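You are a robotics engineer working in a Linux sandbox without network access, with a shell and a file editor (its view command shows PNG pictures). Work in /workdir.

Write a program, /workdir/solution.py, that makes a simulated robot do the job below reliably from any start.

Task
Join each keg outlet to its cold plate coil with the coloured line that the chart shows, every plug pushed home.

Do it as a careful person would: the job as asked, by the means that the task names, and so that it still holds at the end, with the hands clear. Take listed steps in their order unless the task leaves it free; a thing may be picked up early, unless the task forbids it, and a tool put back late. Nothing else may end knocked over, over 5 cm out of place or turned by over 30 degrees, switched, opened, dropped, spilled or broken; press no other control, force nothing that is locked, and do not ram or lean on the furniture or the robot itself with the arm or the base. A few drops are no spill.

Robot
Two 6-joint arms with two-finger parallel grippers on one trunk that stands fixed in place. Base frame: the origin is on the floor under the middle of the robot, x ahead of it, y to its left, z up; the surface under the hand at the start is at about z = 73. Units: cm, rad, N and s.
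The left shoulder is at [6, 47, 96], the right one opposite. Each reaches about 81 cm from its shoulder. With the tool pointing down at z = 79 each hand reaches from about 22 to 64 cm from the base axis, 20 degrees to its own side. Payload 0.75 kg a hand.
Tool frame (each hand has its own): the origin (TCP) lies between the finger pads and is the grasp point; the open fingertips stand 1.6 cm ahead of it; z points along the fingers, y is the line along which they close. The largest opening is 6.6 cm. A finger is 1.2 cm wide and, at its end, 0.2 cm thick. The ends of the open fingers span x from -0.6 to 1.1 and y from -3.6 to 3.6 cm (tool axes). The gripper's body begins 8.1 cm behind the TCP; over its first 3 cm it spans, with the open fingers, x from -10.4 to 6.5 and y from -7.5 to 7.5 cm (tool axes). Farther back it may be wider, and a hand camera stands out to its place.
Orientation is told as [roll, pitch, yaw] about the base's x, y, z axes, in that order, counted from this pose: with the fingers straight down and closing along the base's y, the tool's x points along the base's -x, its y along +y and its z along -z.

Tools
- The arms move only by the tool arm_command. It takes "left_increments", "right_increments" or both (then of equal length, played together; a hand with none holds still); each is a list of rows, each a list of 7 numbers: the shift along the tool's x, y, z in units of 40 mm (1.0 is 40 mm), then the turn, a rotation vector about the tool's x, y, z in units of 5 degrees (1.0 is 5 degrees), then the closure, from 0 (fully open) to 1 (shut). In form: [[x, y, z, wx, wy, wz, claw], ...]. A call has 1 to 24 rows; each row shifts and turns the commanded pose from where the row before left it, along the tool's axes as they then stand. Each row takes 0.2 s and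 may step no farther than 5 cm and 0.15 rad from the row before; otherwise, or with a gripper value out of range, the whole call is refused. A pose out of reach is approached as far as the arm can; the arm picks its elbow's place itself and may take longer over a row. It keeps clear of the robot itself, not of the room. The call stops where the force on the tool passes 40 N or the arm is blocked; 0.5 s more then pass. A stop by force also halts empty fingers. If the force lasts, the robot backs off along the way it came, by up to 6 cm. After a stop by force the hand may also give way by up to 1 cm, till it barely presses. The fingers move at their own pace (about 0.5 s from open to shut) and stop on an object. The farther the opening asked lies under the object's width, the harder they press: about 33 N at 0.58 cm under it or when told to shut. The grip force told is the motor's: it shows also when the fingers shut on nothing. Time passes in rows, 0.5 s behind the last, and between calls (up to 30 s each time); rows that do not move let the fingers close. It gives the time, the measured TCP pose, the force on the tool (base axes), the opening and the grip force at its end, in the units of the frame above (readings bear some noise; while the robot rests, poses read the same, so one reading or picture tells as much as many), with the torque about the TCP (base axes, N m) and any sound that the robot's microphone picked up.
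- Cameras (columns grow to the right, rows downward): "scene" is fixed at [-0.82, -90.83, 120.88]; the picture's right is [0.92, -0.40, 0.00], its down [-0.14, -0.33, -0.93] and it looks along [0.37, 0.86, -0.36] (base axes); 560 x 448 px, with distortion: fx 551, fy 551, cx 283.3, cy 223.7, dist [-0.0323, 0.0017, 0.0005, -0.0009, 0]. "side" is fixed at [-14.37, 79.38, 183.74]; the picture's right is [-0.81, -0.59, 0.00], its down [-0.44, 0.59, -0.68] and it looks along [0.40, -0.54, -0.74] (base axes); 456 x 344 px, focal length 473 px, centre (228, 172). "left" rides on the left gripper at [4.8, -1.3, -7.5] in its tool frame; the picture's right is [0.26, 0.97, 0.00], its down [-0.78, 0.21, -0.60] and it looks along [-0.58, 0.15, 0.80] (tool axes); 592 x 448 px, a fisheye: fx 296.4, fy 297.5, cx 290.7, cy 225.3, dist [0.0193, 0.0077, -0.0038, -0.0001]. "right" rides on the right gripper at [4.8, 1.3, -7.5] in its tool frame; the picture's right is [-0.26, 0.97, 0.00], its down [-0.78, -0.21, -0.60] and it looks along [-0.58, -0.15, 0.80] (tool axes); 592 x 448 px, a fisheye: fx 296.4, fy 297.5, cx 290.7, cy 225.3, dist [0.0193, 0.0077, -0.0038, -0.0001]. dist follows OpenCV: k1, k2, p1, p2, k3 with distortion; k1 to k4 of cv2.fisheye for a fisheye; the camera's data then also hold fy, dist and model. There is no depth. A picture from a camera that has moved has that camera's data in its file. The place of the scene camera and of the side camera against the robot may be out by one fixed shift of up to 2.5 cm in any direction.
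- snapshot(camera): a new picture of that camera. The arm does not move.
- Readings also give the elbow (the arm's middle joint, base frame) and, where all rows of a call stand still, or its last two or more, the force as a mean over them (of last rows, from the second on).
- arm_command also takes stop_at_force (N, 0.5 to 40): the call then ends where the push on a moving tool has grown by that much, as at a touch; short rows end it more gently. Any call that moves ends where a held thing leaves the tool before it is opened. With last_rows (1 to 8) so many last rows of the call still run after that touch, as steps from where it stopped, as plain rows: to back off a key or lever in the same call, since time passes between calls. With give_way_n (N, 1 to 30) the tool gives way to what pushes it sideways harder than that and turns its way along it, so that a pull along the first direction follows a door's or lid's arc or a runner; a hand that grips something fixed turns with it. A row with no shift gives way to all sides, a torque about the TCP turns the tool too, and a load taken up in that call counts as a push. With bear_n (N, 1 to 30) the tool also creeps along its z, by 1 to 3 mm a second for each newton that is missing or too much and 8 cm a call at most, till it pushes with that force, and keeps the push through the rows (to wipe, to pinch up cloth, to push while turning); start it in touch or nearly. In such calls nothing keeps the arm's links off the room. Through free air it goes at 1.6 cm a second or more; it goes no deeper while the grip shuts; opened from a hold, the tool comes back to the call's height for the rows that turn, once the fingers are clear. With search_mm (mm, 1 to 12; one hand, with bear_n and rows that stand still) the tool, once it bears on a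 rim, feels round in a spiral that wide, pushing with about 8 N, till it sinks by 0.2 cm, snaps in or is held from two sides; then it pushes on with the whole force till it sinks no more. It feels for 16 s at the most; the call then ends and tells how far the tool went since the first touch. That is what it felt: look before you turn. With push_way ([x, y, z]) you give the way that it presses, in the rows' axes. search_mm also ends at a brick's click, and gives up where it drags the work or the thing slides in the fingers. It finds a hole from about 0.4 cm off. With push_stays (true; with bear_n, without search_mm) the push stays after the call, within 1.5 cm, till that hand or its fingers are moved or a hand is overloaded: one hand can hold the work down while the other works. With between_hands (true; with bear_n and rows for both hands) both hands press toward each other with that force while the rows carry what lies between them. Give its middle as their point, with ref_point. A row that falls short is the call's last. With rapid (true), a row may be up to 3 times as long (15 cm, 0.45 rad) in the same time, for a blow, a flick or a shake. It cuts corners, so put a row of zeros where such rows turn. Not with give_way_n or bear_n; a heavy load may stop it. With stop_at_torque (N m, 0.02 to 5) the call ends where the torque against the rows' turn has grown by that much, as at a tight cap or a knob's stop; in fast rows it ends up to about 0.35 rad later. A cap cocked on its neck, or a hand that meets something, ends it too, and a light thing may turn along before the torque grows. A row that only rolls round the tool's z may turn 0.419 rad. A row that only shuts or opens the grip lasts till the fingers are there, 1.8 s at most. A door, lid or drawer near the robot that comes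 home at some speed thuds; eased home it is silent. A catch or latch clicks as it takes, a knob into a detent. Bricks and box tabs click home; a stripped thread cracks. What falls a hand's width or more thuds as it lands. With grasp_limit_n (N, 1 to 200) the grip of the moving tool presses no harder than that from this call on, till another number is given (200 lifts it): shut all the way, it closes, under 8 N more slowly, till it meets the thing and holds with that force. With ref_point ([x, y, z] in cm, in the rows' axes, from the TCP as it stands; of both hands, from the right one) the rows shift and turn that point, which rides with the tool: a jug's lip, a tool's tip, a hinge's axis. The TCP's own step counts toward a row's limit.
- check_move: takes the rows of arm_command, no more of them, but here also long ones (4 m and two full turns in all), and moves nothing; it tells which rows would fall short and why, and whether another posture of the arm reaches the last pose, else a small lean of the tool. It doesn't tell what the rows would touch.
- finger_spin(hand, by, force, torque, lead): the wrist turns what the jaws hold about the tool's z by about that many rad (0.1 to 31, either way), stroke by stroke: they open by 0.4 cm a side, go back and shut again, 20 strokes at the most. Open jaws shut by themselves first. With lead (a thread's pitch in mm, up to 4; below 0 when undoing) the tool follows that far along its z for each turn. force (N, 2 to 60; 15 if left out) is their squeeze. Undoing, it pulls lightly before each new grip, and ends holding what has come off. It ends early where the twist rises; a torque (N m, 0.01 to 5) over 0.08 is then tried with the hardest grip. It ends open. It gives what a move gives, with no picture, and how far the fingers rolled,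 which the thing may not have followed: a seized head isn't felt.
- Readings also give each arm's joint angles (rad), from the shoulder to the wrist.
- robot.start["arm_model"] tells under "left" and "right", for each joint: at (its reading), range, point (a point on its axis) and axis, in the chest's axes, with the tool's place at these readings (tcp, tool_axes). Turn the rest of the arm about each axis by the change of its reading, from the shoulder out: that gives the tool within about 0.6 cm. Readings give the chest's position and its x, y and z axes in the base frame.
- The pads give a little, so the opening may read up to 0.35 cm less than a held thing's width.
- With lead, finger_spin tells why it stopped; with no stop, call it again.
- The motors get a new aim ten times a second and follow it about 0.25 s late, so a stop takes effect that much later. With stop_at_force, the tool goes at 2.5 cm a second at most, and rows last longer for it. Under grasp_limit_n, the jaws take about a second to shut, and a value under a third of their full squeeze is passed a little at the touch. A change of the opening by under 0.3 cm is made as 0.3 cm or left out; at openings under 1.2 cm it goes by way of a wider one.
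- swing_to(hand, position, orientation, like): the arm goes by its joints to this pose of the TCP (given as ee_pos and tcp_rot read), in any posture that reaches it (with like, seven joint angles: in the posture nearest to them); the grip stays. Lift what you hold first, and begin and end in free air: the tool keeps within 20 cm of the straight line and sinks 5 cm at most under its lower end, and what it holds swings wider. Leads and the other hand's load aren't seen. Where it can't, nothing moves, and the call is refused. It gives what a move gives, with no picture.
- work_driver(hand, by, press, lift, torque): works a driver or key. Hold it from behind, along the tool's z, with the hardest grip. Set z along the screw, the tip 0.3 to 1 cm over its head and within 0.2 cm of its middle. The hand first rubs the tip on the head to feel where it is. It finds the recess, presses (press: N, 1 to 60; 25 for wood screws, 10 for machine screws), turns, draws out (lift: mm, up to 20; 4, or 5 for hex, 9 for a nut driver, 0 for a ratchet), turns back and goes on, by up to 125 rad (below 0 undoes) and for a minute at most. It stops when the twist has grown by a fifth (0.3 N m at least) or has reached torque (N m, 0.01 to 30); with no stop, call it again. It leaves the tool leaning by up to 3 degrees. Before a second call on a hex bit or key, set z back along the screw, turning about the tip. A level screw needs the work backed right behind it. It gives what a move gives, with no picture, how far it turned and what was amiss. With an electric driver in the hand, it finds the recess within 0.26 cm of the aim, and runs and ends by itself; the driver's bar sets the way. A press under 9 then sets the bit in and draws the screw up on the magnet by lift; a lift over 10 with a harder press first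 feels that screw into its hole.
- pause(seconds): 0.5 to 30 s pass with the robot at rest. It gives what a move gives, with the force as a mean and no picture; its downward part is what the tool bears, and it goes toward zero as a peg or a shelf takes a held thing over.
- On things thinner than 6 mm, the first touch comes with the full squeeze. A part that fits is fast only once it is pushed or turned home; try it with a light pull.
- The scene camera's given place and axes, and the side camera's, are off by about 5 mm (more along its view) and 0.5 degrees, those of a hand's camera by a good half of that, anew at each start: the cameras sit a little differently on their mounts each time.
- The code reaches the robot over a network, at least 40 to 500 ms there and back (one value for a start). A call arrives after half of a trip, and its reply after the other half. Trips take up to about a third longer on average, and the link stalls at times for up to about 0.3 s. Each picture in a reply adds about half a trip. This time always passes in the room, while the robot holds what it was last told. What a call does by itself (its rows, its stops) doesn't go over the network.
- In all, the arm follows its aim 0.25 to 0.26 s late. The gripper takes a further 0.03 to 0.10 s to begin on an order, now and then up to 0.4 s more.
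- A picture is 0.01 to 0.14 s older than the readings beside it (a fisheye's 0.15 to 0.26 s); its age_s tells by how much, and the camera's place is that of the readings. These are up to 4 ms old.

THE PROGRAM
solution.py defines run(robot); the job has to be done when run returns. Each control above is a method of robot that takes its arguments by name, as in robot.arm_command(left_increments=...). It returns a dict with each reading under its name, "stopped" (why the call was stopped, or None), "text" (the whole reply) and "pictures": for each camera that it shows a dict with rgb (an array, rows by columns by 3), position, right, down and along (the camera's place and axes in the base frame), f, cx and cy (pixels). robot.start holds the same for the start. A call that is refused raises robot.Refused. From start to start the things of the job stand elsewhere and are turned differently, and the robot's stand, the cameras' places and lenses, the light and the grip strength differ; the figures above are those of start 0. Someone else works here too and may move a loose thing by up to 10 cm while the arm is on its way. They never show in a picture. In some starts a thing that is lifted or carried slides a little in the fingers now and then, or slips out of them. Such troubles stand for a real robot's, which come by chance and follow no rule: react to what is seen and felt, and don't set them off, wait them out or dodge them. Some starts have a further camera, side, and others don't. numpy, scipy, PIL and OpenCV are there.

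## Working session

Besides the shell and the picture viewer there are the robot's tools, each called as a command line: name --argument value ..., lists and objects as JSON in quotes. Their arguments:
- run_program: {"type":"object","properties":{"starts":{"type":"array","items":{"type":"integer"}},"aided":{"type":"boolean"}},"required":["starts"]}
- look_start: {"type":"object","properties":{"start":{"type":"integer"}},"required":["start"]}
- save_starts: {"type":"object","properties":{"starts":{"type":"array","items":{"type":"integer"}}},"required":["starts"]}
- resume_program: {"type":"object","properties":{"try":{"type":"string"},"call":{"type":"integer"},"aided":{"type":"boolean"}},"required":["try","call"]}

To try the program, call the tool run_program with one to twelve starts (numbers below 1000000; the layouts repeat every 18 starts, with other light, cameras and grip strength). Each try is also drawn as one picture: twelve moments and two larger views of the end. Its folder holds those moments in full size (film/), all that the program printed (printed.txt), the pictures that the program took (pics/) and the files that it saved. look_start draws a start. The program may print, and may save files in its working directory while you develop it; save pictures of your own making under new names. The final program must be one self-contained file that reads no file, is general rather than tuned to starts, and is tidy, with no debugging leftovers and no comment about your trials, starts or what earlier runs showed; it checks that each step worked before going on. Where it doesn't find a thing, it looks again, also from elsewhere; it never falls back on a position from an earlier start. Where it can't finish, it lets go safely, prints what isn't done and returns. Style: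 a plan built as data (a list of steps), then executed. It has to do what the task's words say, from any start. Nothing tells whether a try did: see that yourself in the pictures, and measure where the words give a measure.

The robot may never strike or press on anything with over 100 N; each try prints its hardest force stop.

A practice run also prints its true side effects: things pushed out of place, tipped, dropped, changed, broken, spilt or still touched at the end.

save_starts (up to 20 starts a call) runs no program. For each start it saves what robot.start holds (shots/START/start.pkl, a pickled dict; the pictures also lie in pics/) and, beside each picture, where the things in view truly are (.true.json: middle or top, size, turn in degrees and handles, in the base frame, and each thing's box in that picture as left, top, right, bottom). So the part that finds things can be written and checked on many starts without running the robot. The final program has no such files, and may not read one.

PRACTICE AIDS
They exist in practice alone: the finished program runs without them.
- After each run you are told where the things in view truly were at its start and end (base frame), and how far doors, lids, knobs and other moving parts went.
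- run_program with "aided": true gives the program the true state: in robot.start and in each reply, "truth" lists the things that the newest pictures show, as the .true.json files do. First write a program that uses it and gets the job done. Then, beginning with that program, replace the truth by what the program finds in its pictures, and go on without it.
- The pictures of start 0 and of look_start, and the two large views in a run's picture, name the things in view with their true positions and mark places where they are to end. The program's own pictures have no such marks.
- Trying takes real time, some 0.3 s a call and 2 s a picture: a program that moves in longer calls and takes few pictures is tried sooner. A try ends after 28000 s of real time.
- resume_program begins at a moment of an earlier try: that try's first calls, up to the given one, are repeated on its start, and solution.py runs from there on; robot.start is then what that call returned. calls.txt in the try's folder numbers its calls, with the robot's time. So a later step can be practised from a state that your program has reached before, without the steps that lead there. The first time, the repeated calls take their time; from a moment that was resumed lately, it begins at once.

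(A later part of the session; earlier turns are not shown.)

```bash
cd /workdir && cat src/b_vision.py src/c_chart.py
```

```text
# ---------------------------------------------------------------- sockets

RING_RADIUS = 1.0


@dataclass(eq=False)
class Box:
    """A row of five sockets in an upright face; yaw is the way that the plugs go in."""
    middle: np.ndarray
    yaw: float
    pitch: float

    @property
    def inward(self):
        return level(self.yaw)

    @property
    def across(self):
        return level(self.yaw + 90)

    @property
    def sockets(self):
        """From left to right."""
        return self.middle + self.pitch * np.arange(2, -3, -1)[:, None] * self.across

    def face(self, centre, half_width, half_height, step):
        """Points on the face round a centre, laid out as an upright picture."""
        right, down = (np.arange(-round(half / step), round(half / step) + 1) * step for half in (half_width, half_height))
        return centre - right[None, :, None] * self.across - down[:, None, None] * UP

    def distance(self, points):
        """How far the points lie outside the housing."""
        off = points - self.middle
        gaps = np.stack([np.abs(off @ self.inward - 8) - 8, np.abs(off @ self.across) - 2 * self.pitch - 4.2,
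                         off[..., 2] - 4.7], -1)
        return length(np.maximum(gaps, 0)) + np.minimum(gaps.max(-1), 0)


def ring_pattern(radius):
    """A socket's look, for a radius in pixels: a dark hole, a bright rim and a dark ring."""
    steps = np.arange(-int(1.3 * radius), int(1.3 * radius) + 1) / radius
    off = np.hypot(*np.meshgrid(steps, steps))
    return blur(((off > 0.42) & (off < 0.63)) | (off > 1), 0.09 * radius)


def find_rings(view, face, radii, least):
    """Places on a grid of face points that look like sockets, with their scores."""
    picture, step = view.sample(view.brightness, face), length(face[0, 1] - face[0, 0])
    score = np.zeros_like(picture)
    for radius in radii:
        pattern = ring_pattern(radius / step)
        rim = len(pattern) // 2
        inner = score[rim:-rim, rim:-rim]
        np.maximum(inner, cv2.matchTemplate(picture, pattern, cv2.TM_CCOEFF_NORMED), out=inner)
    rings = []
    for i, j in peaks(score, 15, least)[:30]:
        place = face[i, j].copy()
        for low, high in (((i - 1, j), (i + 1, j)), ((i, j - 1), (i, j + 1))):
            bend = 2 * score[i, j] - score[low] - score[high]
            place += (face[high] - face[i, j]) * (score[high] - score[low]) / (2 * bend + 1e-9)
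        rings.append((place, float(score[i, j])))
    return [ring for ring in rings if view.shows(ring[0], 0.0)]


def find_rows(view, box):
    """Every row of five evenly spaced sockets near a box's plane, each from left to right."""
    rings = find_rings(view, box.face(box.middle, 32, 9, 0.1), RING_RADIUS * np.arange(0.7, 1.45, 0.1), 0.6)
    places, scores = np.array([r[0] for r in rings]), np.array([r[1] for r in rings])
    rows = []
    for first, last in product(places, repeat=2):
        span = (first - last) @ box.across
        if 14 < span < 28 and abs(first[2] - last[2]) < 0.25 * span:
            gaps = length(np.linspace(first, last, 5)[:, None] - places)
            if gaps.min(1).max() < 0.035 * span and scores[gaps.argmin(1)].mean() > 0.72:
                rows.append(places[gaps.argmin(1)])
    return rows


# ---------------------------------------------------------------- plugs

COLOURS = ("green", "orange", "black", "yellow", "blue")
PLUG_RADIUS, CORD_RADIUS = 0.8, 0.3
# Collar, body and pin: where each begins along the plug and its radius there, then its end likewise.
PLUG_PARTS = np.array([[-2.7, 0.40, -1.9, 0.48], [-1.9, 0.785, 1.1, 0.785], [1.1, 0.29, 2.7, 0.29]])
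BODY_BEVEL = 0.035
PLUG_TIP = PLUG_PARTS[2, 2]
PIN_LENGTH = PLUG_TIP - PLUG_PARTS[2, 0]


@dataclass(eq=False)
class Plug:
    colour: str
    centre: np.ndarray
    axis: np.ndarray
    score: float = 0.0
    view: View = field(default=None, repr=False)

    def at(self, along):
        return self.centre + along * self.axis


def plug_likeness(view, colour, centres, axes):
    """How well plugs of this colour, so placed, would explain the picture (0 to 1)."""
    sideways = unit(np.cross(axes, view.eye - centres))
    facing = np.cross(sideways, axes)

    def cover(name, alongs, acrosses, height=0.0):
        along, across = (v.reshape(-1, 1) for v in np.meshgrid(alongs, acrosses))
        points = (centres + height * facing)[:, None] + along * axes[:, None] + across * sideways[:, None]
        return view.sample(view.masks[name], points, 0).mean(1)

    body = cover(colour, (-1.4, -0.9, -0.4, 0.1, 0.7), (-0.5, 0, 0.5), 0.3)
    flanks = 1 - cover(colour, (-1.4, -0.4, 0.6), (-1.2, 1.2))
    front = 1 - cover(colour, (2.3, 2.9), (-0.6, 0.6)) / 2 - cover(colour, (3.3, 3.8), (0,)) / 2
    collar = cover("grey", (-2.4, -2.2), (-0.15, 0.15), 0.4)
    cord = cover(colour, (-3.2, -3.6), (-0.1, 0.1), 0.2)
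    return body * flanks * front * (0.4 + 0.6 * collar) * (0.5 + 0.5 * cord)


def plug_outline(eye, centre, axis):
    """Points on the edges that a plug shows to the eye, and the edges' directions."""
    height = (eye - centre) @ axis
    toward = eye - centre - height * axis
    far, toward = length(toward), unit(toward)
    edges = []
    for part, (start, start_r, end, end_r) in enumerate(PLUG_PARTS):
        slope = (end_r - start_r) / (end - start)
        flank = np.arccos(np.clip((start_r + slope * (height - start)) / far, -1, 1))
        for share, sign in product(np.linspace(0, 1, (6, 14, 7)[part])[1:-1], (-1, 1)):
            edges.append((start + share * (end - start), start_r + share * (end_r - start_r), sign * flank, False))
        for along, radius, outward in ((start, start_r, -1), (end, end_r, 1)):
            on_body = part != 1 and PLUG_PARTS[1, 0] <= along <= PLUG_PARTS[1, 2]
            near_side = on_body or (height - along) * outward < 0
            if part == 1:
                along, radius = along - outward * BODY_BEVEL, radius - BODY_BEVEL
            for share in np.linspace(-0.75, 0.75, (5, 11, 5)[part]):
                edges.append((along, radius, share * flank if near_side else np.pi + share * (np.pi - flank), True))
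    along, radius, angle, is_rim = np.array(edges).T[..., None]
    radial = np.cos(angle) * toward + np.sin(angle) * np.cross(axis, toward)
    points = centre + along * axis + radius * radial
    sight = points[:, None] + unit(eye - points)[:, None] * np.arange(0.1, 3.5, 0.1)[:, None] - centre
    depth = sight @ axis
    off = length(sight - depth[..., None] * axis)
    hidden = np.zeros(len(points), bool)
    for start, start_r, end, end_r in [*PLUG_PARTS, (PLUG_PARTS[0, 0] - 1.5, CORD_RADIUS, PLUG_PARTS[0, 0], CORD_RADIUS)]:
        hidden |= ((depth > start) & (depth < end) & (off < np.interp(depth, (start, end), (start_r, end_r)) - 0.06)).any(1)
    return points[~hidden], np.where(is_rim > 0, np.cross(axis, radial), axis)[~hidden]


def nearest_edges(view, pixels, normals, reach):
    """For each pixel the strongest edge along its normal: how far off it lies and its weight."""
    steps = np.arange(-reach - 1, reach + 1.01, 0.25)
    profile = read_pixels(view.contrast, pixels[:, None] + normals[:, None] * steps[:, None])
    slope, steps = length(profile[:, 4:] - profile[:, :-4]), steps[2:-2]
    crest = np.pad((slope[:, 1:-1] >= slope[:, 2:]) & (slope[:, 1:-1] >= slope[:, :-2]), ((0, 0), (1, 1)))
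    best = np.argmax(slope * crest * np.exp(-0.6 * (steps / reach) ** 2), 1)[:, None]
    strength = np.take_along_axis(slope * crest, best, 1)
    top = np.clip(slope - 0.7 * strength, 0, None) * (np.abs(steps - steps[best]) < 1.3)
    return top @ steps / (top.sum(1) + 1e-9), np.clip(strength[:, 0] / 12, 0, 1)


def fit_plug(view, plug, doubt, reaches=(3, 2, 2)):
    """Fit a plug to the edges in the picture; doubt(centre, axis) weighs what is known besides.

    Returns the fitted plug and the share of its outline that lies on an edge."""
    centre, axis = plug.centre, plug.axis
    for reach in reaches:
        points, directions = plug_outline(view.eye, centre, axis)
        seen = view.shows(points, -0.08)
        if seen.sum() < 12:
            return plug, 0.0
        points, directions = points[seen], directions[seen]
        pixels = view.project(points)
        normals = unit(view.project(points + 0.02 * directions) - pixels) @ [[0, 1], [-1, 0]]
        offsets, weights = nearest_edges(view, pixels, normals, reach)
        sideways = unit(np.cross(axis, UP))
        pivots = np.array([sideways, np.cross(sideways, axis)])

        def misses(x):
            R = turn(x[3:] @ pivots)
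            moved = view.project(centre + x[:3] + (points - centre) @ R.T)
            errors = (((moved - pixels) * normals).sum(1) - offsets) * weights
            return np.r_[soften(errors, max(0.5, reach / 4)), doubt(centre + x[:3], R @ axis)]

        fit = least_squares(misses, np.zeros(5), max_nfev=12)
        centre, axis = centre + fit.x[:3], turn(fit.x[3:] @ pivots) @ axis
    agreement = np.mean((np.abs(fit.fun[:len(points)]) < 0.57) & (weights > 0.5))
    return Plug(plug.colour, centre, axis, plug.score, view), float(agreement)


def in_sight(view, points, boxes):
    """Whether the picture shows these points, near enough and not behind a box."""
    seen = view.shows(points) & (length(points - view.eye) < 58)
    for box, share in product(boxes, (0, 0.08, 0.16, 0.25, 0.35)):
        seen &= box.distance(points + share * (view.eye - points)) > 0
    return seen


def find_plugs(view, table, boxes, colours=COLOURS):
    """The plugs that the picture shows lying on the table, best first."""
    height = table + PLUG_RADIUS
    spots = grid(np.arange(12, 70, 0.2), np.arange(-64, 64, 0.2), height)
    seen = cv2.resize(in_sight(view, spots[::3, ::3], boxes).astype(np.uint8), spots.shape[1::-1])
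    pixels = view.project(spots)
    yaw, along, across = (v.reshape(-1, 1) for v in
                          np.meshgrid(np.radians(np.arange(0, 360, 9)), np.arange(-0.6, 1.3, 0.3), (-0.3, 0, 0.3)))
    axes = np.cos(yaw) * AHEAD + np.sin(yaw) * LEFT
    plugs = []
    for colour in colours:
        plan = read_pixels(view.masks[colour], pixels, 0)
        blobs = (blur(plan, 3.5) - 0.6 * blur(plan, 10)) * seen * (blur(plan, 12) < 0.55)
        for i, j in peaks(blobs, 11, 0.3)[:20]:
            centres = spots[i, j] + along * axes + across * np.cross(axes, UP)
            scores = plug_likeness(view, colour, centres, axes)
            best = scores.argmax()
            if scores[best] > 0.35:
                plugs.append(Plug(colour, centres[best], axes[best], float(scores[best]), view))
    found = []
    for plug in sorted(plugs, key=lambda p: -p.score):
        if view.shows(np.array([plug.at(-2.3), plug.at(1.1)]), 0.0).all() and not any(same(plug, p, 2.5) for p in found):
            firm = length(plug.centre - view.eye) ** 2 / 100
            plug, agreement = fit_plug(view, plug, lambda centre, axis: [firm * (centre[2] - height), 3 * firm * axis[2]])
            plug.score = float(np.sqrt(plug.score * agreement))
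            if plug.score > 0.5 and abs(plug.centre[2] - height) < 3 and abs(plug.axis[2]) < 0.45:
                found.append(plug)
    return sorted(found, key=lambda p: -p.score)


def edge_support(view, plug, shifts, turns):
    """How well the plug's outline lies on edges after each shift and turn (0 to 1)."""
    points, directions = plug_outline(view.eye, plug.centre, plug.axis)
    seen = view.shows(points, -0.08)
    points = plug.centre + shifts[:, None] + (points[seen] - plug.centre) @ turns.transpose(0, 2, 1)
    pixels = view.project(points)
    normals = unit(view.project(points + 0.02 * directions[seen] @ turns.transpose(0, 2, 1)) - pixels) @ [[0, 1], [-1, 0]]
    slope = length(read_pixels(view.contrast, pixels + 2 * normals) - read_pixels(view.contrast, pixels - 2 * normals))
    rims = np.abs(directions[seen] @ plug.axis) < 0.5
    return np.average(np.tanh(slope / 25), 1, 1 + rims)


def find_held(view, plug):
    """A plug between the fingers, where it may have slid or tipped; with the fit's agreement."""
    across = view.tool.R[:, 1]
    upward = np.cross(plug.axis, across)
    slips = np.array(list(product(np.arange(-1.3, 1.31, 0.1), np.arange(-0.75, 0.76, 0.15), np.arange(-0.48, 0.49, 0.08))))
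    shifts = slips[:, :2] @ [plug.axis, upward]
    turns = Rotation.from_rotvec(slips[:, 2:] * across).as_matrix()
    support = edge_support(view, plug, shifts, turns) - 0.03 * length(slips / [1.0, 0.5, 0.3])

    def doubt(centre, axis):
        return [4 * (centre - view.tool.p) @ across, 40 * axis @ across, *(0.5 * (centre - plug.centre)), *(2 * (axis - plug.axis))]

    guesses = [plug] + [Plug(plug.colour, plug.centre + shifts[k], turns[k] @ plug.axis) for k in np.argsort(-support)[:3]]
    return max((fit_plug(view, guess, doubt, (5, 3, 2)) for guess in guesses), key=lambda fit: fit[1])


def find_seated(view, colour, socket, inward):
    """How far a plug in a socket stands short of home, or None if none of this colour is there."""
    home = Plug(colour, socket - PLUG_PARTS[1, 2] * inward, inward)
    gaps = np.arange(-0.4, PIN_LENGTH, 0.05)
    centres = home.centre - gaps[:, None] * inward
    support = edge_support(view, home, centres - home.centre, np.tile(np.eye(3), (len(gaps), 1, 1)))
    best = support.argmax()
    body = centres[best] + np.arange(-1.4, 0.8, 0.2)[:, None] * inward + 0.5 * unit(view.eye - centres[best])
    if view.sample(view.masks[colour], body[None], 0).mean() < 0.4 or support[best] < 0.45:
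        return None
    return float(gaps[best])


def same(a, b, within):
    return a.colour == b.colour and length(a.centre - b.centre) < within


# ---------------------------------------------------------------- calibration

OFFSET_SPREAD = np.radians([1.0, 0.7, 0.7, 3.0, 1.5, 3.0])
MOUNT_SPREAD = np.r_[[0.25] * 3, np.radians([0.3] * 3)]
TABLE_SPREAD = 0.3


def calibrate(arms, boxes, rings, plugs):
    """Adjust the joint offsets, the cameras' mounts and the boxes till all pictures agree.

    rings lists sightings as (view, box, socket number, pixel); plugs holds for each plug
    its sightings as (view, pixel). Returns the table's height and the typical miss in pixels."""
    views = {sight[0] for sight in rings} | {view for sights in plugs for view, _ in sights}
    unknown = 12 * len(arms) + 1

    def misses(x):
        for arm, own in zip(arms, x[1:unknown].reshape(-1, 2, 6)):
            arm.offsets, arm.mount_error = own[0] * OFFSET_SPREAD, own[1] * MOUNT_SPREAD
        for box, own in zip(boxes, x[unknown:].reshape(-1, 5)):
            box.middle, box.yaw, box.pitch = own[:3].copy(), own[3], own[4]
        for view in views:
            view.place()
        errors = [view.project(box.sockets[number]) - pixel for view, box, number, pixel in rings]
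        for sights in plugs:
            places = np.array([view.onto(pixel, (TABLE_Z + x[0] * TABLE_SPREAD + PLUG_RADIUS) * UP, UP)
                               for view, pixel in sights])
            middle = np.average(places, 0, [length(view.eye - places[0]) ** -2 for view, _ in sights])
            errors += [0.6 * (view.project(middle) - pixel) for view, pixel in sights]
        return np.concatenate(errors)

    x = np.concatenate([[0], *(np.r_[arm.offsets / OFFSET_SPREAD, arm.mount_error / MOUNT_SPREAD] for arm in arms),
                        *(np.r_[box.middle, box.yaw, box.pitch] for box in boxes)])
    for tolerance in (20.0, 2.0):
        x = least_squares(lambda x: np.r_[soften(misses(x) / 0.35, tolerance), x[:unknown]], x, max_nfev=8).x
    return TABLE_Z + x[0] * TABLE_SPREAD, float(np.percentile(np.abs(misses(x)), 75))


def plug_sightings(views, table, boxes):
    """The clear sightings of each plug that several pictures show."""
    groups = []
    for plug in (p for view in views for p in find_plugs(view, table, boxes) if p.score > 0.68):
        group = next((g for g in groups if same(g[0], plug, 9)), None)
        groups.append([plug]) if group is None else group.append(plug)
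    return [[(p.view, p.view.project(p.centre)) for p in group] for group in groups if len(group) > 1]


def ring_sightings(views, boxes):
    """The rings that show where the boxes' sockets are expected."""
    sights = []
    for view, box in product(views, boxes):
        for place, _ in find_rings(view, box.face(box.middle, 2 * box.pitch + 3, 3, 0.07), [RING_RADIUS], 0.78):
            number = length(box.sockets - place).argmin()
            if length(box.sockets[number] - place) < 1.5:
                sights.append((view, box, number, view.project(place)))
    return sights


# ---------------------------------------------------------------- chart

PRINTED = {"green": (0.25, 0.65, 0.3), "orange": (0.98, 0.55, 0.2), "black": (0.22, 0.22, 0.24),
           "yellow": (0.98, 0.85, 0.25), "blue": (0.22, 0.42, 0.8)}
Row = namedtuple("Row", "colour keg coil")
Socket = namedtuple("Socket", "box number")


def chart_picture(view, box, table):
    """What stands behind a box, as an upright picture in which bare paper is 1 and the rest less."""
    slope = np.cos(0.35) * UP + np.sin(0.35) * box.inward
    centre = box.middle + 20 * box.inward + (table + 14 - box.middle[2]) * UP
    right, down = np.arange(-40, 40, 0.1), np.arange(-18, 18, 0.1)
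    points = centre - right[None, :, None] * box.across - down[:, None, None] * slope
    seen = cv2.resize(view.shows(points[::4, ::4]).astype(np.uint8), points.shape[1::-1])
    picture = view.sample(view.rgb.astype(np.float32), points) * seen[..., None]
    paper = cv2.morphologyEx(blur(picture, 1), cv2.MORPH_CLOSE, np.ones((41, 21)))
    on_paper = paper.min(2) > 0.62 * np.percentile(paper.min(2), 98)
    return np.where(on_paper[..., None], np.minimum(picture / (paper + 1), 1), np.nan)


def find_bars(picture):
    """The chart's five coloured bars from top to bottom, as (left end, right end, colour), or None."""
    ink = (picture.min(2) < 0.62).astype(np.uint8)
    count, labels = cv2.connectedComponents(cv2.morphologyEx(ink, cv2.MORPH_OPEN, np.ones((3, 41))))
    bars = []
    for label in range(1, count):
        ys, xs = np.nonzero(labels == label)
        if 60 < np.ptp(xs) < 260 and len(xs) < 22 * np.ptp(xs):
            line = np.polyfit(xs, ys, 1)
            bars.append((*(np.array([x, np.polyval(line, x)]) for x in (xs.min(), xs.max())), np.median(picture[ys, xs], 0)))
    for left, right, _ in bars:
        span = right[0] - left[0]
        column = sorted((b for b in bars if max(abs(b[0][0] - left[0]), abs(b[1][0] - right[0])) < 0.25 * span),
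                        key=lambda b: b[0][1])
        gaps = np.diff([b[0][1] for b in column])
        if len(column) == len(COLOURS) and gaps.max() < 1.35 * gaps.min():
            return column
    return None


def cut_entry(picture, bar, down, start, end):
    """The text beside a bar, between two multiples of its length; None unless it shows whole."""
    left, right, _ = bar
    along = np.linspace(start, end, int((end - start) * length(right - left)))
    heights = np.linspace(-0.42, 0.42, int(0.84 * length(down)))
    cell = read_pixels(picture.mean(2).astype(np.float32),
                       left + along[None, :, None] * (right - left) + heights[:, None, None] * down)
    count, labels, stats, _ = cv2.connectedComponentsWithStats((~(cell > 0.62)).astype(np.uint8))
    rim = set(labels[[0, -1]].ravel()) | set(labels[:, [0, -1]].ravel()) | set(labels[np.isnan(cell)])
    marks = [k for k in range(1, count) if k not in rim and stats[k, cv2.CC_STAT_HEIGHT] > 0.25 * len(cell)]
    if not marks:
        return None
    ys, xs = np.nonzero(np.isin(labels, marks))
    return np.nan_to_num(cell[ys.min():ys.max() + 1, xs.min():xs.max() + 1], nan=1.0)


def read_chart(view, box, table):
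    """The chart's rows, each with its colour and the pictures of its two entries, or None."""
    picture = chart_picture(view, box, table)
    bars = find_bars(picture)
    if bars is None:
        return None
    down = (bars[-1][0] + bars[-1][1] - bars[0][0] - bars[0][1]) / 8
    _, colours = linear_sum_assignment([[length(bar[2] - PRINTED[c]) for c in COLOURS] for bar in bars])
    rows = [Row(COLOURS[k], cut_entry(picture, bar, down, -1.0, -0.02), cut_entry(picture, bar, down, 1.02, 1.6))
            for k, bar in zip(colours, bars)]
    return None if any(row.keg is None or row.coil is None for row in rows) else rows


def label_likeness(entries, views, box):
    """How much each of the chart's entries looks like the label above each socket."""
    step, table = 0.07, np.zeros((5, 5))
    for number, socket in enumerate(box.sockets):
        face = box.face(socket + 2.7 * UP, 0.62 * box.pitch, 1.9, step)
        labels = [view.sample(view.brightness, face) for view in views if view.shows(face[::6, ::6], 0.0).mean() > 0.9]
        labels = [label - blur(label, 14) for label in labels]
        for (k, entry), label in product(enumerate(entries), labels):
            scores = [0.0]
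            for height, squeeze in product(np.geomspace(0.8, 2.6, 13) / step, np.arange(0.7, 1.35, 0.1)):
                size = round(height * squeeze * entry.shape[1] / entry.shape[0]), round(height)
                pattern = np.pad(cv2.resize(entry, size, interpolation=cv2.INTER_AREA), 4, constant_values=1)
                if all(np.less(pattern.shape, label.shape)):
                    scores.append(cv2.matchTemplate(label, pattern, cv2.TM_CCOEFF_NORMED).max())
            table[k, number] += max(scores) / len(labels)
    return table


def assign(likeness):
    """The best socket for each entry, the mean likeness, and the lead over the next best way."""
    entries, numbers = linear_sum_assignment(likeness, maximize=True)
    own = likeness[entries, numbers]
    swapped = likeness[:, numbers] + likeness[:, numbers].T - own - own[:, None]
    return numbers, own.mean(), -swapped[~np.eye(5, dtype=bool)].max()


def wiring(rows, views, boxes):
    """For each colour its keg outlet and its coil, by the labels; None if they don't match clearly."""
    ways = []
    for order in (boxes, boxes[::-1]):
        matches = [assign(label_likeness([row[column] for row in rows], views, box))
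                   for column, box in zip((1, 2), order)]
        ways.append((min(m[1] for m in matches), min(m[2] for m in matches), order, matches))
    likeness, lead, order, matches = max(ways, key=lambda way: way[0])
    if likeness < 0.6 or lead < 0.08:
        return None
    return {row.colour: [Socket(box, int(m[0][k])) for box, m in zip(order, matches)] for k, row in enumerate(rows)}
```

```bash
cd /workdir && cat src/d_grasp.py src/e_job.py dev.py
```

```text
# ---------------------------------------------------------------- grasps

LEAN = -18.0  # the hand leans back so that its fingers clear the box's top edge
GRIP_AT = -0.55  # the pads' middle, along the plug
GRIP_DEPTH = 0.7  # from the plug's axis to the fingertips
HOVER = 7.0

# A direct grasp suits the socket; any other serves only to lay the plug down in a better place.
Grasp = namedtuple("Grasp", "cost arm pose approach opening plug on_cord direct")


def hand_points(opening):
    """Points on the fingers, the gripper's body and the camera, in the tool's frame."""
    points = []
    for z in np.arange(FINGER[-1, 0], FINGER[0, 0], -0.6):
        front, back, thick = finger_section(z)
        points += product(np.linspace(front, back, 4), np.outer((-1, 1), (opening / 2, opening / 2 + thick)).ravel(), [z])
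    points += product((-3.5, 0, 3), np.linspace(-1, 1, 7) * (opening / 2 + 4.2), (-8.1, -11, -14))
    points += product((-10.4, -7, 4.5, 6.5), (-3, 0, 3), (-7.5, -11))
    return np.array(points)


def grasp_pose(point, R, opening, table):
    """The pose with the pads round a point, the fingertips as deep as the table lets them go."""
    corners = np.array(list(product((-0.6, 0.6), np.array([-1, 1]) * (opening / 2 + 0.2), [FINGER[-1, 0]])))
    return Pose(point - R[:, 2] * (point[2] + (corners @ R.T)[:, 2].min() - table) / R[2, 2], R)


def holding(point, R):
    """The pose that holds a plug by this point in free air."""
    return Pose(point - (FINGER[-1, 0] - GRIP_DEPTH) * R[:, 2], R)


def elbow_room(view, colour, point, axis, table):
    """How far to either side of a point on a line the fingers can land clear of other lines."""
    across = np.arange(-2.4, 2.41, 0.1)
    spots = point + np.arange(-1.1, 1.2, 0.2)[:, None, None] * axis + across[:, None] * unit(np.cross(axis, UP))
    spots[..., 2] = table + 0.45
    taken = sum(view.sample(view.masks[other], spots, 0) for other in COLOURS if other != colour) > 0.6
    return float(np.min(np.abs(across[(taken & view.shows(spots)).sum(0) > 1]), initial=2.5))


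def cord_spots(view, colour, table, boxes):
    """Points along the middle of a cord as it lies on the table, each with its direction."""
    spots = grid(np.arange(18, 60, 0.15), np.arange(-56, 56, 0.15), table + CORD_RADIUS)
    plan = view.sample(view.masks[colour], spots, 0)
    ridge = blur(plan, 1.5) - 2 * blur(plan, 9)
    found = []
    for i, j in peaks(ridge, 3, 0.15):
        if any(length(spots[i, j] - point) < 1.5 for point, _ in found) or min(i, j) < 10:
            continue
        cells = np.argwhere(plan[i - 10:i + 11, j - 10:j + 11] > 0.5)
        if len(cells) > 40:
            spread, ways = np.linalg.eigh(np.cov(cells.T))
            middle = spots[i, j] + 0.15 * np.r_[(cells.mean(0) - 10) @ ways[:, 0] * ways[:, 0], 0]
            if spread[0] < 4 and spread[1] > 25:
                found.append((middle, np.r_[ways[:, 1], 0]))
    return [spot for spot in found if in_sight(view, spot[0], boxes)]


def free_space(views, table, boxes, colour):
    """A map of the table: a function that tells how far points lie from the other lines."""
    corner, step = np.array([16.0, -56.0]), 0.4
    spots = grid(corner[0] + step * np.arange(110), corner[1] + step * np.arange(280), table + CORD_RADIUS)
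    seen, taken = np.zeros(spots.shape[:2], bool), np.zeros(spots.shape[:2], bool)
    for view in views:
        shown = in_sight(view, spots, boxes)
        seen |= shown
        taken |= shown & (sum(view.sample(view.masks[other], spots, 0) for other in COLOURS if other != colour) > 0.5)
    room = step * cv2.distanceTransform((~taken).astype(np.uint8), cv2.DIST_L2, 3) * np.where(seen, 1, 0.3)
    return lambda points: read_pixels(room.astype(np.float32), ((points[..., :2] - corner) / step)[..., ::-1], 0)


# ---------------------------------------------------------------- the job

TRAVEL_HEIGHT = 13.0  # of the tool above the table
TRIES_PER_PLUG = 9

# Places to look from: the tool's x, its y and its height above the table, then yaw and pitch.
# They are written for the left hand and mirrored for the right one.
TABLE_VIEWS = [(30, 25, 33, 0, -12), (38, 21, 30, 90, 0)]
MORE_TABLE_VIEWS = [(36, 6, 27, 0, -5), (44, 4, 24, 60, -10), (27, 8, 28, 30, 8), (42, 36, 26, 60, -10), (29, 22, 24, 90, 0)]
BOX_VIEWS = [(36, 14, 24, 0, -35), (33, 20, 22, 0, -42), (33, 8, 26, 0, -40), (39, 24, 22, 0, -42)]
CHART_VIEWS = [(47, 24, 37, 0, -42), (43, 16, 39, 0, -44), (46, 32, 35, 0, -46), (38, 24, 36, 0, -52)]


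@dataclass(eq=False)
class Step:
    """Put an end of this line home in this socket."""
    colour: str
    socket: Socket
    name: str
    done: bool = False
    troubles: list = field(default_factory=list)
    tries: int = 0

    @property
    def mouth(self):
        return self.socket.box.sockets[self.socket.number]


class Job:
    def __init__(self, robot):
        self.sounds = []
        self.arms = [Arm(robot, hand, self.sounds) for hand in SIDE]
        self.table = TABLE_Z
        self.boxes = []
        self.plan = []
        self.views = []

    def heard(self, sound):
        return any(sound in line for line in self.sounds)

    # ---- looking round

    def outlook(self, arm, place):
        x, y, height, yaw, pitch = place
        return Pose(np.array([x, y * arm.side, self.table + height]), attitude(yaw * arm.side, pitch))

    def travel(self, arm, goal, **options):
        """Go to a pose by a way that stays above the boxes and the lines."""
        here, height = arm.pose, self.table + TRAVEL_HEIGHT
        way = [shifted(end, (height - end.p[2]) * UP) for end in (here, goal) if end.p[2] < height - 1]
        if not arm.move(*[pose for pose in way if arm.posture(pose) is not None], goal, rest=2, **options):
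            raise Trouble(f"the {arm.hand} arm was held up on its way")

    def look_from(self, arm, pose):
        arm.opening = FULL_OPENING
        self.travel(arm, pose)
        return arm.look()

    def park(self, arm):
        self.travel(arm, self.outlook(arm, TABLE_VIEWS[0]))

    def overview(self, arms):
        return [self.look_from(arm, self.outlook(arm, place)) for arm in arms for place in TABLE_VIEWS[::-1]]

    def facing(self, arm, box):
        """A close place from which a hand's camera sees all of a box's sockets and labels."""
        return Pose(box.middle - 10.5 * box.inward + 11.5 * UP, attitude(box.yaw, -40, -8 * arm.side))

    def find_box(self, arm):
        """Find the row of sockets on an arm's side; gives the box, the views and the rings' sightings."""
        for place in BOX_VIEWS:
            view = self.look_from(arm, self.outlook(arm, place))
            rows = find_rows(view, Box(np.array([place[0] + 17.0, place[1] * arm.side, self.table + 4]), 0.0, 5.0))
            rows = [row for row in rows if row[2, 1] * arm.side > 0]
            if rows:
                row = max(rows, key=lambda row: row[2, 1] * arm.side)
                box = Box(row.mean(0), 0.0, length(row[0] - row[-1]) / 4)
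                close = self.look_from(arm, self.facing(arm, box))
                sights = [(view, row)] + [(close, r) for r in find_rows(close, box) if length(r[2] - row[2]) < 6][:1]
                return box, [view, close], [(v, box, k, v.project(r[k])) for v, r in sights for k in range(5)]
        raise Trouble(f"no row of sockets was found on the {arm.hand}")

    def survey(self):
        """Find the boxes and calibrate the arms on them and on the plugs."""
        for arm in self.arms:
            self.park(arm)
        for _ in range(3):
            self.boxes, self.views, rings = [], [], []
            for arm in self.arms:
                arm.offsets, arm.mount_error = np.zeros(6), np.zeros(6)
                box, views, sights = self.find_box(arm)
                self.boxes.append(box)
                self.views += views + self.overview([arm])
                rings += sights
            plugs = plug_sightings(self.views, TABLE_Z, self.boxes)
            calibrate(self.arms, self.boxes, rings, plugs)
            rings = ring_sightings(self.views, self.boxes)
            self.table, miss = calibrate(self.arms, self.boxes, rings, plugs)
            if miss < 0.7 and len(rings) >= 20:
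                return
        raise Trouble("the pictures of the boxes do not agree")

    def read_wiring(self):
        for place, (arm, box) in product(CHART_VIEWS, zip(self.arms, self.boxes)):
            rows = read_chart(self.look_from(arm, self.outlook(arm, place)), box, self.table)
            self.park(arm)
            labelled = [view for view in self.views if length(view.eye - box.middle) < 45 and view.axes[0, 2] > 0.85]
            found = rows and wiring(rows, labelled, self.boxes)
            if found:
                return found
        raise Trouble("the chart could not be read")

    def make_plan(self):
        """Two steps for each line. The lines nearest the boxes come first, as the others will cover them."""
        ends = self.read_wiring()
        plugs = self.loose_plugs(self.views)

        def distance(colour):
            own = [min(box.distance(p.centre * [1, 0, 1] + box.middle * LEFT) for box in self.boxes)
                   for p in plugs if p.colour == colour]
            return np.mean(own) + min(own) if own else 30.0

        self.plan = [Step(colour, socket, f"the {colour} line in {kind} {socket.number + 1} from the left")
                     for colour in sorted(ends, key=distance) for socket, kind in zip(ends[colour], ("keg outlet", "coil"))]

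    def loose_plugs(self, views):
        """The plugs that lie on the table, each from its best view."""
        left = {colour: 2 - sum(s.done for s in self.plan if s.colour == colour) for colour in COLOURS}
        seen = [p for view in views for p in find_plugs(view, self.table, self.boxes, [c for c in left if left[c]])]
        plugs = []
        for plug in sorted(seen, key=lambda p: length(p.centre - p.view.eye) / 100 - p.score):
            if left[plug.colour] and not any(same(plug, p, 5) for p in plugs) and not self.is_seated(plug):
                left[plug.colour] -= 1
                plugs.append(plug)
        return plugs

    def is_seated(self, plug):
        sight = unit(plug.centre - plug.view.eye)
        return any(length(np.cross(s.mouth - 1.5 * s.socket.box.inward - plug.view.eye, sight)) < 2.0
                   for s in self.plan if s.done and s.colour == plug.colour)

    def plug_for(self, step, plugs):
        """The loose end that is meant for a step's socket, or None."""
        other = next(s for s in self.plan if s.colour == step.colour and s is not step)
        own = sorted((p for p in plugs if p.colour == step.colour), key=lambda p: (other.mouth - step.mouth) @ p.centre)
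        if len(own) == 1 and not other.done and length(own[0].centre - other.mouth) < length(own[0].centre - step.mouth):
            return None
        return own[0] if own else None

    # ---- choosing a grasp

    def plugging_roll(self, arm, step):
        """The least roll toward its own side with which an arm can push a plug home there, or None."""
        box = step.socket.box
        for roll in -arm.side * np.arange(0, 36, 5):
            if arm.reaches(holding(step.mouth - box.inward, attitude(box.yaw, LEAN, roll)), elbow=0.95):
                return roll
        return None

    def clearance(self, pose, approach, opening):
        """How near the hand comes to a box or a seated plug on its way down to a pose."""
        points = np.concatenate([pose.p + lift * approach + hand_points(opening) @ pose.R.T for lift in (0, 2.5, 5)])
        gaps = [box.distance(points).min() for box in self.boxes]
        for step in (s for s in self.plan if s.done):
            seated = step.mouth - np.arange(0, 5.1, 0.7)[:, None] * step.socket.box.inward
            gaps.append(length(points[:, None] - seated).min() - PLUG_RADIUS)
        return min(gaps)

    def targets(self, step, plug, views):
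        """What could be gripped to get at a plug: (cost, point, heading, radius, view)."""
        if plug is not None:
            yield 0.0, plug.at(GRIP_AT), plug.axis, PLUG_RADIUS, plug.view
        seated = [s.mouth for s in self.plan if s.colour == step.colour and s.done]
        for view in views if plug is None else [plug.view]:
            for point, axis in cord_spots(view, step.colour, self.table, self.boxes):
                if plug is None:
                    far = length(point - seated[0]) if seated else 25 + point[1] * np.sign(step.mouth[1])
                    yield 16 - 0.1 * far, point, axis, CORD_RADIUS, view
                elif 3.8 < length(point - plug.centre) < 16 and (point - plug.centre) @ plug.axis < -2:
                    yield 3 + 0.25 * length(point - plug.centre), point, axis * np.sign(axis @ plug.axis), CORD_RADIUS, view

    def best_grasp(self, step, plug, views, arms):
        """The least awkward way to take hold of a step's plug, or None."""
        pluggers = [arm for arm in arms if self.plugging_roll(arm, step) is not None]
        options = []
        for cost, point, axis, radius, view in self.targets(step, plug, views):
            room = elbow_room(view, step.colour, point, axis, self.table) - radius
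            gap = 0.7 if room > 1.3 else 0.4
            cost += np.interp(room, (0.0, 0.5, 0.9, 1.4), (12, 8, 1.2, 0)) + 2.5 * step.troubles.count(radius)
            for arm, flip, pitch, roll in product(arms, (0, 180), (LEAN, LEAN + 5, 0), (0, -10, 10, -20, 20, -28, 28)):
                direct = radius == PLUG_RADIUS and arm in pluggers and not flip and pitch < 0 and abs(roll) <= 10
                if radius == PLUG_RADIUS or (abs(roll) <= 10 and pitch != LEAN + 5):
                    awkward = 3 * (not direct) + abs(roll) / 14 + flip / 360 + abs(pitch - LEAN * direct) / 30
                    awkward += max(0.0, -point[1] * arm.side) / 20
                    yaw = (bearing(axis) + flip + 180) % 360 - 180
                    options.append((cost + awkward, arm, point, (yaw, pitch, roll), 2 * (radius + gap), radius, direct))
        for cost, arm, point, angles, opening, radius, direct in sorted(options, key=lambda o: o[0])[:400]:
            pose = grasp_pose(point, attitude(*angles), opening, self.table)
            approach = attitude(angles[0], 0, angles[2]) @ -UP
            if (self.clearance(pose, approach, opening) > 0.45 and arm.reaches(pose)
                    and arm.reaches(shifted(pose, HOVER * approach))):
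                return Grasp(cost, arm, pose, approach, opening, plug, radius == CORD_RADIUS, direct)
        return None

    def choose(self, steps):
        """The step to work on now and its grasp: the plan's order, unless a plug is in another's way."""
        self.views = self.overview(self.arms)
        plugs = self.loose_plugs(self.views)
        for place, arm in product(MORE_TABLE_VIEWS, self.arms):
            if self.plug_for(steps[0], plugs) is not None:
                break
            self.views.append(self.look_from(arm, self.outlook(arm, place)))
< truncated lines 286-313 >
...uble("the plug is not where it was seen")
                plug = seen[0] if seen else Plug(plug.colour, plug.centre, plug.axis, plug.score, view)
            former, grasp = grasp, self.best_grasp(step, plug, [view], [arm])
            if grasp is None or grasp.cost > former.cost + 5:
                raise Trouble("there is no room for the fingers")
            if length(grasp.pose.p - former.pose.p) < 2.5 and length(turn_vector(grasp.pose.R @ former.pose.R.T)) < 0.4:
                return grasp
        raise Trouble("the plug does not stay in one place")

    def touch_down(self, arm, pose, approach):
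        """Lower the fingertips till they meet the table; gives how far above the pose they stopped."""
        for height in (2.6, 1.8, 1.0):
            arm.move(shifted(pose, height * approach), stride=1.0, stop_at_force=20)
        for _ in range(2):
            arm.move(shifted(pose, -0.5 * approach), stride=0.3, stop_at_force=5)
            height = (arm.pose.p - pose.p) @ approach
            if height < 0.35:
                break
        return height

    def holds(self, arm, on_cord=False):
        return 0.25 < arm.width < 0.9 if on_cord else 1.2 < arm.width < 1.75

    def pick(self, grasp):
        """Take hold and lift; gives the plug's place in the tool's frame, if it was seen."""
        arm = grasp.arm
        arm.opening = grasp.opening
        if self.touch_down(arm, grasp.pose, grasp.approach) > 0.8:
            raise Trouble("something lies under the fingers")
        arm.grip(0.0)
        if not self.holds(arm, grasp.on_cord):
            raise Trouble(f"the fingers closed to {arm.width:.1f} cm")
        tool = arm.pose
        arm.move(shifted(grasp.pose, 4 * grasp.approach), stride=1.5)
        if not self.holds(arm, grasp.on_cord):
            raise Trouble("it slipped from the fingers")
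        if grasp.plug is not None:
            centre, axis = (grasp.plug.centre - tool.p) @ tool.R, grasp.plug.axis @ tool.R
            return Plug(grasp.plug.colour, centre * [1, 0, 1], unit(axis * [1, 0, 1]))
        return None

    def resting_place(self, step, arm, pose, centre, heading):
        """Where a hand, now at this pose with a plug at centre, should put it down for a direct grasp."""
        room = free_space(self.views, self.table, self.boxes, step.colour)
        other = next(s for s in self.plan if s.colour == step.colour and s is not step)
        side = np.sign(step.mouth[1] - other.mouth[1])
        options = []
        for x, y, yaw in product(np.arange(27, 46, 2.0), np.arange(-44, 45, 2.0), side * np.array([90, 60, 30, 0])):
            spot = np.array([x, y, centre[2]])
            if other.done and length(spot - other.mouth) > 46:
                continue
            free = room((spot + np.arange(-4, 3.1, 1)[:, None] * level(yaw))[None]).min()
            swing = (yaw - heading + 180) % 360 - 180
            cost = 2 * max(0.0, 4 - free) + abs(length(spot - centre) - 9) / 6 + abs(swing) / 50
            options.append((cost + max(0.0, 14 - y * side) / 4, spot, yaw, turn(np.radians(swing) * UP)))
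        takers = [a for a in self.arms if self.plugging_roll(a, step) is not None]
        for _, spot, yaw, swing in sorted(options, key=lambda o: o[0])[:600]:
            goal = Pose(spot + swing @ (pose.p - centre), swing @ pose.R)
            regrasp = holding(spot, attitude(yaw, LEAN))
            if (self.clearance(goal, UP, 3.0) > 1.5 and self.clearance(regrasp, UP, 3.0) > 2.5 and arm.reaches(goal)
                    and any(a.reaches(regrasp, elbow=0.7) for a in takers)):
                return goal
        raise Trouble("there is no free place for the plug")

    def lay_down(self, step, grasp):
        """Carry what a grasp has taken to a free place and let it go there."""
        arm, plug = grasp.arm, grasp.plug
        centre = grasp.pose.p if plug is None else plug.centre
        heading = bearing(-grasp.pose.R[:, 0] if plug is None else plug.axis)
        goal = self.resting_place(step, arm, grasp.pose, centre, heading)
        arm.move(shifted(grasp.pose, 6 * grasp.approach), shifted(goal, 6 * UP), shifted(goal, 2 * UP), stride=2.0)
        arm.move(shifted(goal, 0.3 * UP), stride=0.5, stop_at_force=8)
        self.let_go(arm)

    def let_go(self, arm):
        """Open the fingers a little and draw them back the way they point."""
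        arm.grip(max(arm.width, 1.6) + 1.2)
        here = arm.pose
        back = unit(UP - here.R[:, 2])
        arm.move(shifted(here, 2.5 * back), stride=1.0)
        arm.move(shifted(here, HOVER * back), rest=2)

    # ---- plugging in

    def lined_up(self, step, held, roll, mouth, gap):
        """The pose that puts the held plug on a socket's axis, its tip this far from the mouth."""
        box = step.socket.box
        R = attitude(box.yaw, np.degrees(np.arctan2(-held.axis[2], -held.axis[0])), roll)
        return Pose(mouth - gap * box.inward - R @ held.at(PLUG_TIP), R)

    def sight(self, step, arm, held):
        """From one picture: how the plug now sits in the fingers, and where the socket's mouth is."""
        view, box = arm.look(), step.socket.box
        tool = view.tool
        plug, agreement = find_held(view, Plug(held.colour, tool.p + tool.R @ held.centre, tool.R @ held.axis))
        if not self.holds(arm) or agreement < 0.35:
            raise Trouble("the plug is no longer in the fingers")
        rings = find_rings(view, box.face(step.mouth, 2.8, 2.8, 0.04), [RING_RADIUS], 0.6)
        held = Plug(held.colour, (plug.centre - tool.p) @ tool.R, plug.axis @ tool.R)
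        return held, rings[0][0] if rings else None

    def line_up(self, step, arm, held):
        """Carry the plug to its socket and bring its tip to the mouth; gives the plug and the mouth."""
        roll, mouth = self.plugging_roll(arm, step), step.mouth
        before = self.lined_up(step, held, roll, mouth, 5.5)
        self.travel(arm, shifted(before, 0.5 * UP))
        for gap in (3.6, 1.9):
            arm.move(self.lined_up(step, held, roll, mouth, gap), stride=1.0, rest=2)
            held, ring = self.sight(step, arm, held)
            mouth = mouth if ring is None else ring
            lean = np.degrees(np.arctan2(-held.axis[2], -held.axis[0]))
            if not LEAN - 22 < lean < LEAN + 11:
                raise Trouble("the plug has tipped in the fingers")
        for gap in (1.0, 0.4):
            arm.move(self.lined_up(step, held, roll, mouth, gap), stride=0.5, rest=2)
        return held, mouth, roll

    def tip(self, arm, held):
        tool = arm.pose
        return tool.p + tool.R @ held.at(PLUG_TIP)

    def enter(self, step, arm, held, mouth, roll, feel):
        """Get the pin into the socket's bore, feeling round for it if it meets the rim."""
        inward, idle = step.socket.box.inward, arm.force

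        def depth():
            return (self.tip(arm, held) - mouth) @ inward

        for _ in range(12):
            arm.move(self.lined_up(step, held, roll, mouth, -depth() - 0.3), stride=0.3, rest=2)
            if (idle - arm.force) @ inward > 7 or self.heard("snap"):
                break
        if (feel or depth() < 0.5) and not self.heard("snap"):
            self.ease(arm, held)
            arm.play([], rest=24, bear_n=9, search_mm=5, push_way=[float(v) for v in inward @ arm.pose.R])
        return idle

    def push_home(self, step, arm, held, idle):
        """Push ever harder with no load to the side, which would jam the pin; wiggle it if it sticks."""
        box = step.socket.box
        for push, wiggle in [(10, 0), (14, 0), (17, 0), (20, 0), (20, 3), (23, 0), (23, 4), (26, 5), (28, 0), (28, 7)]:
            if self.heard("snap"):
                break
            lacking = push * box.inward - (idle - arm.force)
            circle = [wiggle * (np.cos(a) * box.across + np.sin(a) * UP) for a in np.linspace(0, 2 * np.pi, 9) if wiggle]
            if not arm.press([0.9 * lacking, *np.diff([0 * UP, *circle, 0 * UP], axis=0)], self.tip(arm, held)):
                break
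        if self.heard("snap") and not arm.stopped:
            arm.press([0.7 * (15 * box.inward - (idle - arm.force))], self.tip(arm, held))
        self.ease(arm, held)
        return self.heard("snap")

    def ease(self, arm, held):
        """Take the load off the arm, so that it does not jump when the fingers open."""
        for _ in range(4):
            if length(arm.force) < 3:
                break
            arm.press([0.9 * arm.force], self.tip(arm, held))

    def plug_in(self, step, arm, held):
        for attempt in range(3):
            held, mouth, roll = self.line_up(step, arm, held)
            self.sounds[:] = [line for line in self.sounds if "snap" not in line]
            idle = self.enter(step, arm, held, mouth, roll, feel=attempt > 0)
            if self.push_home(step, arm, held, idle):
                self.let_go(arm)
                step.done = True
                return
            arm.move(self.lined_up(step, held, roll, mouth, 3.0), stride=0.5)
        raise Trouble("the plug did not snap home")

    # ---- running the plan

    def recover(self, arm):
        """After a trouble: put down what the hand holds, and lift the hand clear."""
        if arm.opening == 0 and arm.width > 0.2:
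            here = arm.pose
            low = grasp_pose(here.p, here.R, 3.0, self.table)
            for back in np.arange(0, 14, 2.0):
                goal = Pose(np.r_[here.p[:2], low.p[2] + 0.4] - back * AHEAD, here.R)
                if self.clearance(goal, UP, 3.0) > 5 or here.p[2] < goal.p[2] + 1:
                    break
            if arm.posture(goal) is not None:
                arm.move(Pose(np.r_[goal.p[:2], here.p[2]], goal.R), stride=1.5)
                arm.move(goal, stride=0.5, stop_at_force=8)
        if arm.opening == 0 or arm.pose.p[2] < self.table + HOVER:
            self.let_go(arm)

    def work(self, step, grasp):
        grasp = self.aim_grasp(step, grasp)
        try:
            held = self.pick(grasp)
        except Trouble:
            step.troubles.append(CORD_RADIUS if grasp.on_cord else PLUG_RADIUS)
            raise
        if grasp.direct:
            self.plug_in(step, grasp.arm, held)
        else:
            self.lay_down(step, grasp)

    def execute(self):
        while steps := [s for s in self.plan if not s.done and s.tries < TRIES_PER_PLUG]:
            step, grasp = self.choose(steps)
            step.tries += 1
            if grasp is None:
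                self.plan.sort(key=lambda s: s is step)
                continue
            try:
                self.work(step, grasp)
            except Trouble as trouble:
                print(f"{step.name}: {trouble}")
                self.recover(grasp.arm)
            self.travel(grasp.arm, self.outlook(grasp.arm, TABLE_VIEWS[-1]))


def run(robot):
    job = Job(robot)
    job.survey()
    job.make_plan()
    job.execute()
    for arm in job.arms:
        job.park(arm)
    for step in job.plan:
        if not step.done:
            print(f"Not done: {step.name}.")


# ======== development harness
import pickle, time, traceback, builtins
np.set_printoptions(precision=2, suppress=True, linewidth=200)
_run = run
class Spy:
    def __init__(s, robot):
        s.robot = robot; s.start = robot.start; s.Refused = robot.Refused; s.n = 0; s.last = robot.start; s.views = []; s.truth = {}; s.ctx = []
    def arm_command(s, **k):
        r = s.robot.arm_command(**k); s.n += 1; s.last = r
        h = 'left' if 'left_increments' in k else 'right'
        ex = [l[:150] for l in r['text'].split('\n') if not l.startswith(('left_', 'right_', 'chest', 'time_s', 'left joints', 'right joints', 'stops so far'))]
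        near = [(t['name'].split()[0], t['centre'], t['tilt']) for t in r.get('truth', []) if 'plug' in t['name'] and length(np.array(t['centre']) - r[h + '_ee_pos']) < 3.5]
        log('   ', s.n, r['time_s'], s.ctx[-1:], h[0], r[h + '_ee_pos'], 'F', np.array(r.get(h + '_mean force', r[h + '_contact_force'])).round(1), 'w', r[h + '_grip_width'], near, ex or '')
        return r
    def snapshot(s, camera):
        r = s.robot.snapshot(camera=camera); s.n += 1; s.snap = r; return r
def log(*a):
    with open('log.txt', 'a') as f: builtins.print(*a, file=f)
def print(*a):
    log('!!', SPY.n, *a); builtins.print(SPY.n, *a)
def brief(x):
    if isinstance(x, Step): return f'<{x.colour} {"L" if x.mouth[1] > 0 else "R"}{x.socket.number}>'
    if isinstance(x, Arm): return x.hand
    if isinstance(x, Plug): return f'{x.colour}{x.centre} ax{x.axis} {x.score:.2f}'
    if isinstance(x, Grasp): return f'G(cost {x.cost:.1f} {x.arm.hand} {x.pose.p} z{x.pose.R[:, 2]} open {x.opening:.1f} cord {x.on_cord} direct {x.direct} {brief(x.plug)})'
    if isinstance(x, Pose): return f'P{x.p}'
    if isinstance(x, (tuple, list)): return '(' + ', '.join(brief(v) for v in x) + ')'
    if isinstance(x, float): return f'{x:.2f}'
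    if isinstance(x, View): return f'view{x.n}'
    return str(x)[:80]
def traced(owner, name):
    f = owner[name] if isinstance(owner, dict) else getattr(owner, name)
    def g(*a, **k):
        SPY.ctx.append(name)
        try: r = f(*a, **k)
        finally: SPY.ctx.pop()
        log('>', SPY.n, name, brief([v for v in a if isinstance(v, (Step, View))]), '->', brief(r)); return r
    if isinstance(owner, dict): owner[name] = g
    else: setattr(owner, name, g)
for _n in ('choose', 'aim_grasp', 'pick', 'touch_down', 'lay_down', 'sight', 'line_up', 'enter', 'push_home', 'recover', 'let_go', 'ease', 'resting_place', 'loose_plugs', 'inspect', 'reseat', 'check_seat'):
    if hasattr(Job, _n): traced(Job, _n)
for _n in ('find_held', 'calibrate', 'find_seated', 'assign'): traced(globals(), _n)
_look = Arm.look
def look(arm):
    v = _look(arm); v.n = SPY.n
    SPY.views.append(dict(n=SPY.n, h=arm.hand, ctx=list(SPY.ctx), reading=tuple(arm.reading), angles=arm.angles, width=arm.width, offsets=arm.offsets, mount_error=arm.mount_error,
        pic={k: (cv2.imencode('.png', x, [cv2.IMWRITE_PNG_COMPRESSION, 1])[1] if k == 'rgb' else x) for k, x in SPY.snap['pictures'][arm.hand].items()}, truth=SPY.snap.get('truth')))
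    return v
Arm.look = look
_init = Job.__init__
def init(job, robot):
    _init(job, robot); SPY.job = job
Job.__init__ = init
def run(robot):
    global SPY
    SPY = Spy(robot); t0 = time.process_time()
    try: _run(SPY)
    except Exception: builtins.print(traceback.format_exc()[-900:]); log(traceback.format_exc())
    finally:
        j = SPY.job
        log('boxes', [(b.middle, b.yaw, b.pitch) for b in j.boxes], j.table, [np.degrees(a.offsets) for a in j.arms], [a.mount_error for a in j.arms])
        builtins.print('done', sum(s.done for s in j.plan), 'tries', [s.tries for s in j.plan], 'cpu', round(time.process_time() - t0))
        pickle.dump(dict(start={k: v for k, v in robot.start.items() if k != 'pictures'}, views=SPY.views, boxes=[(b.middle, b.yaw, b.pitch) for b in j.boxes], table=j.table), open('views.pkl', 'wb'))
```

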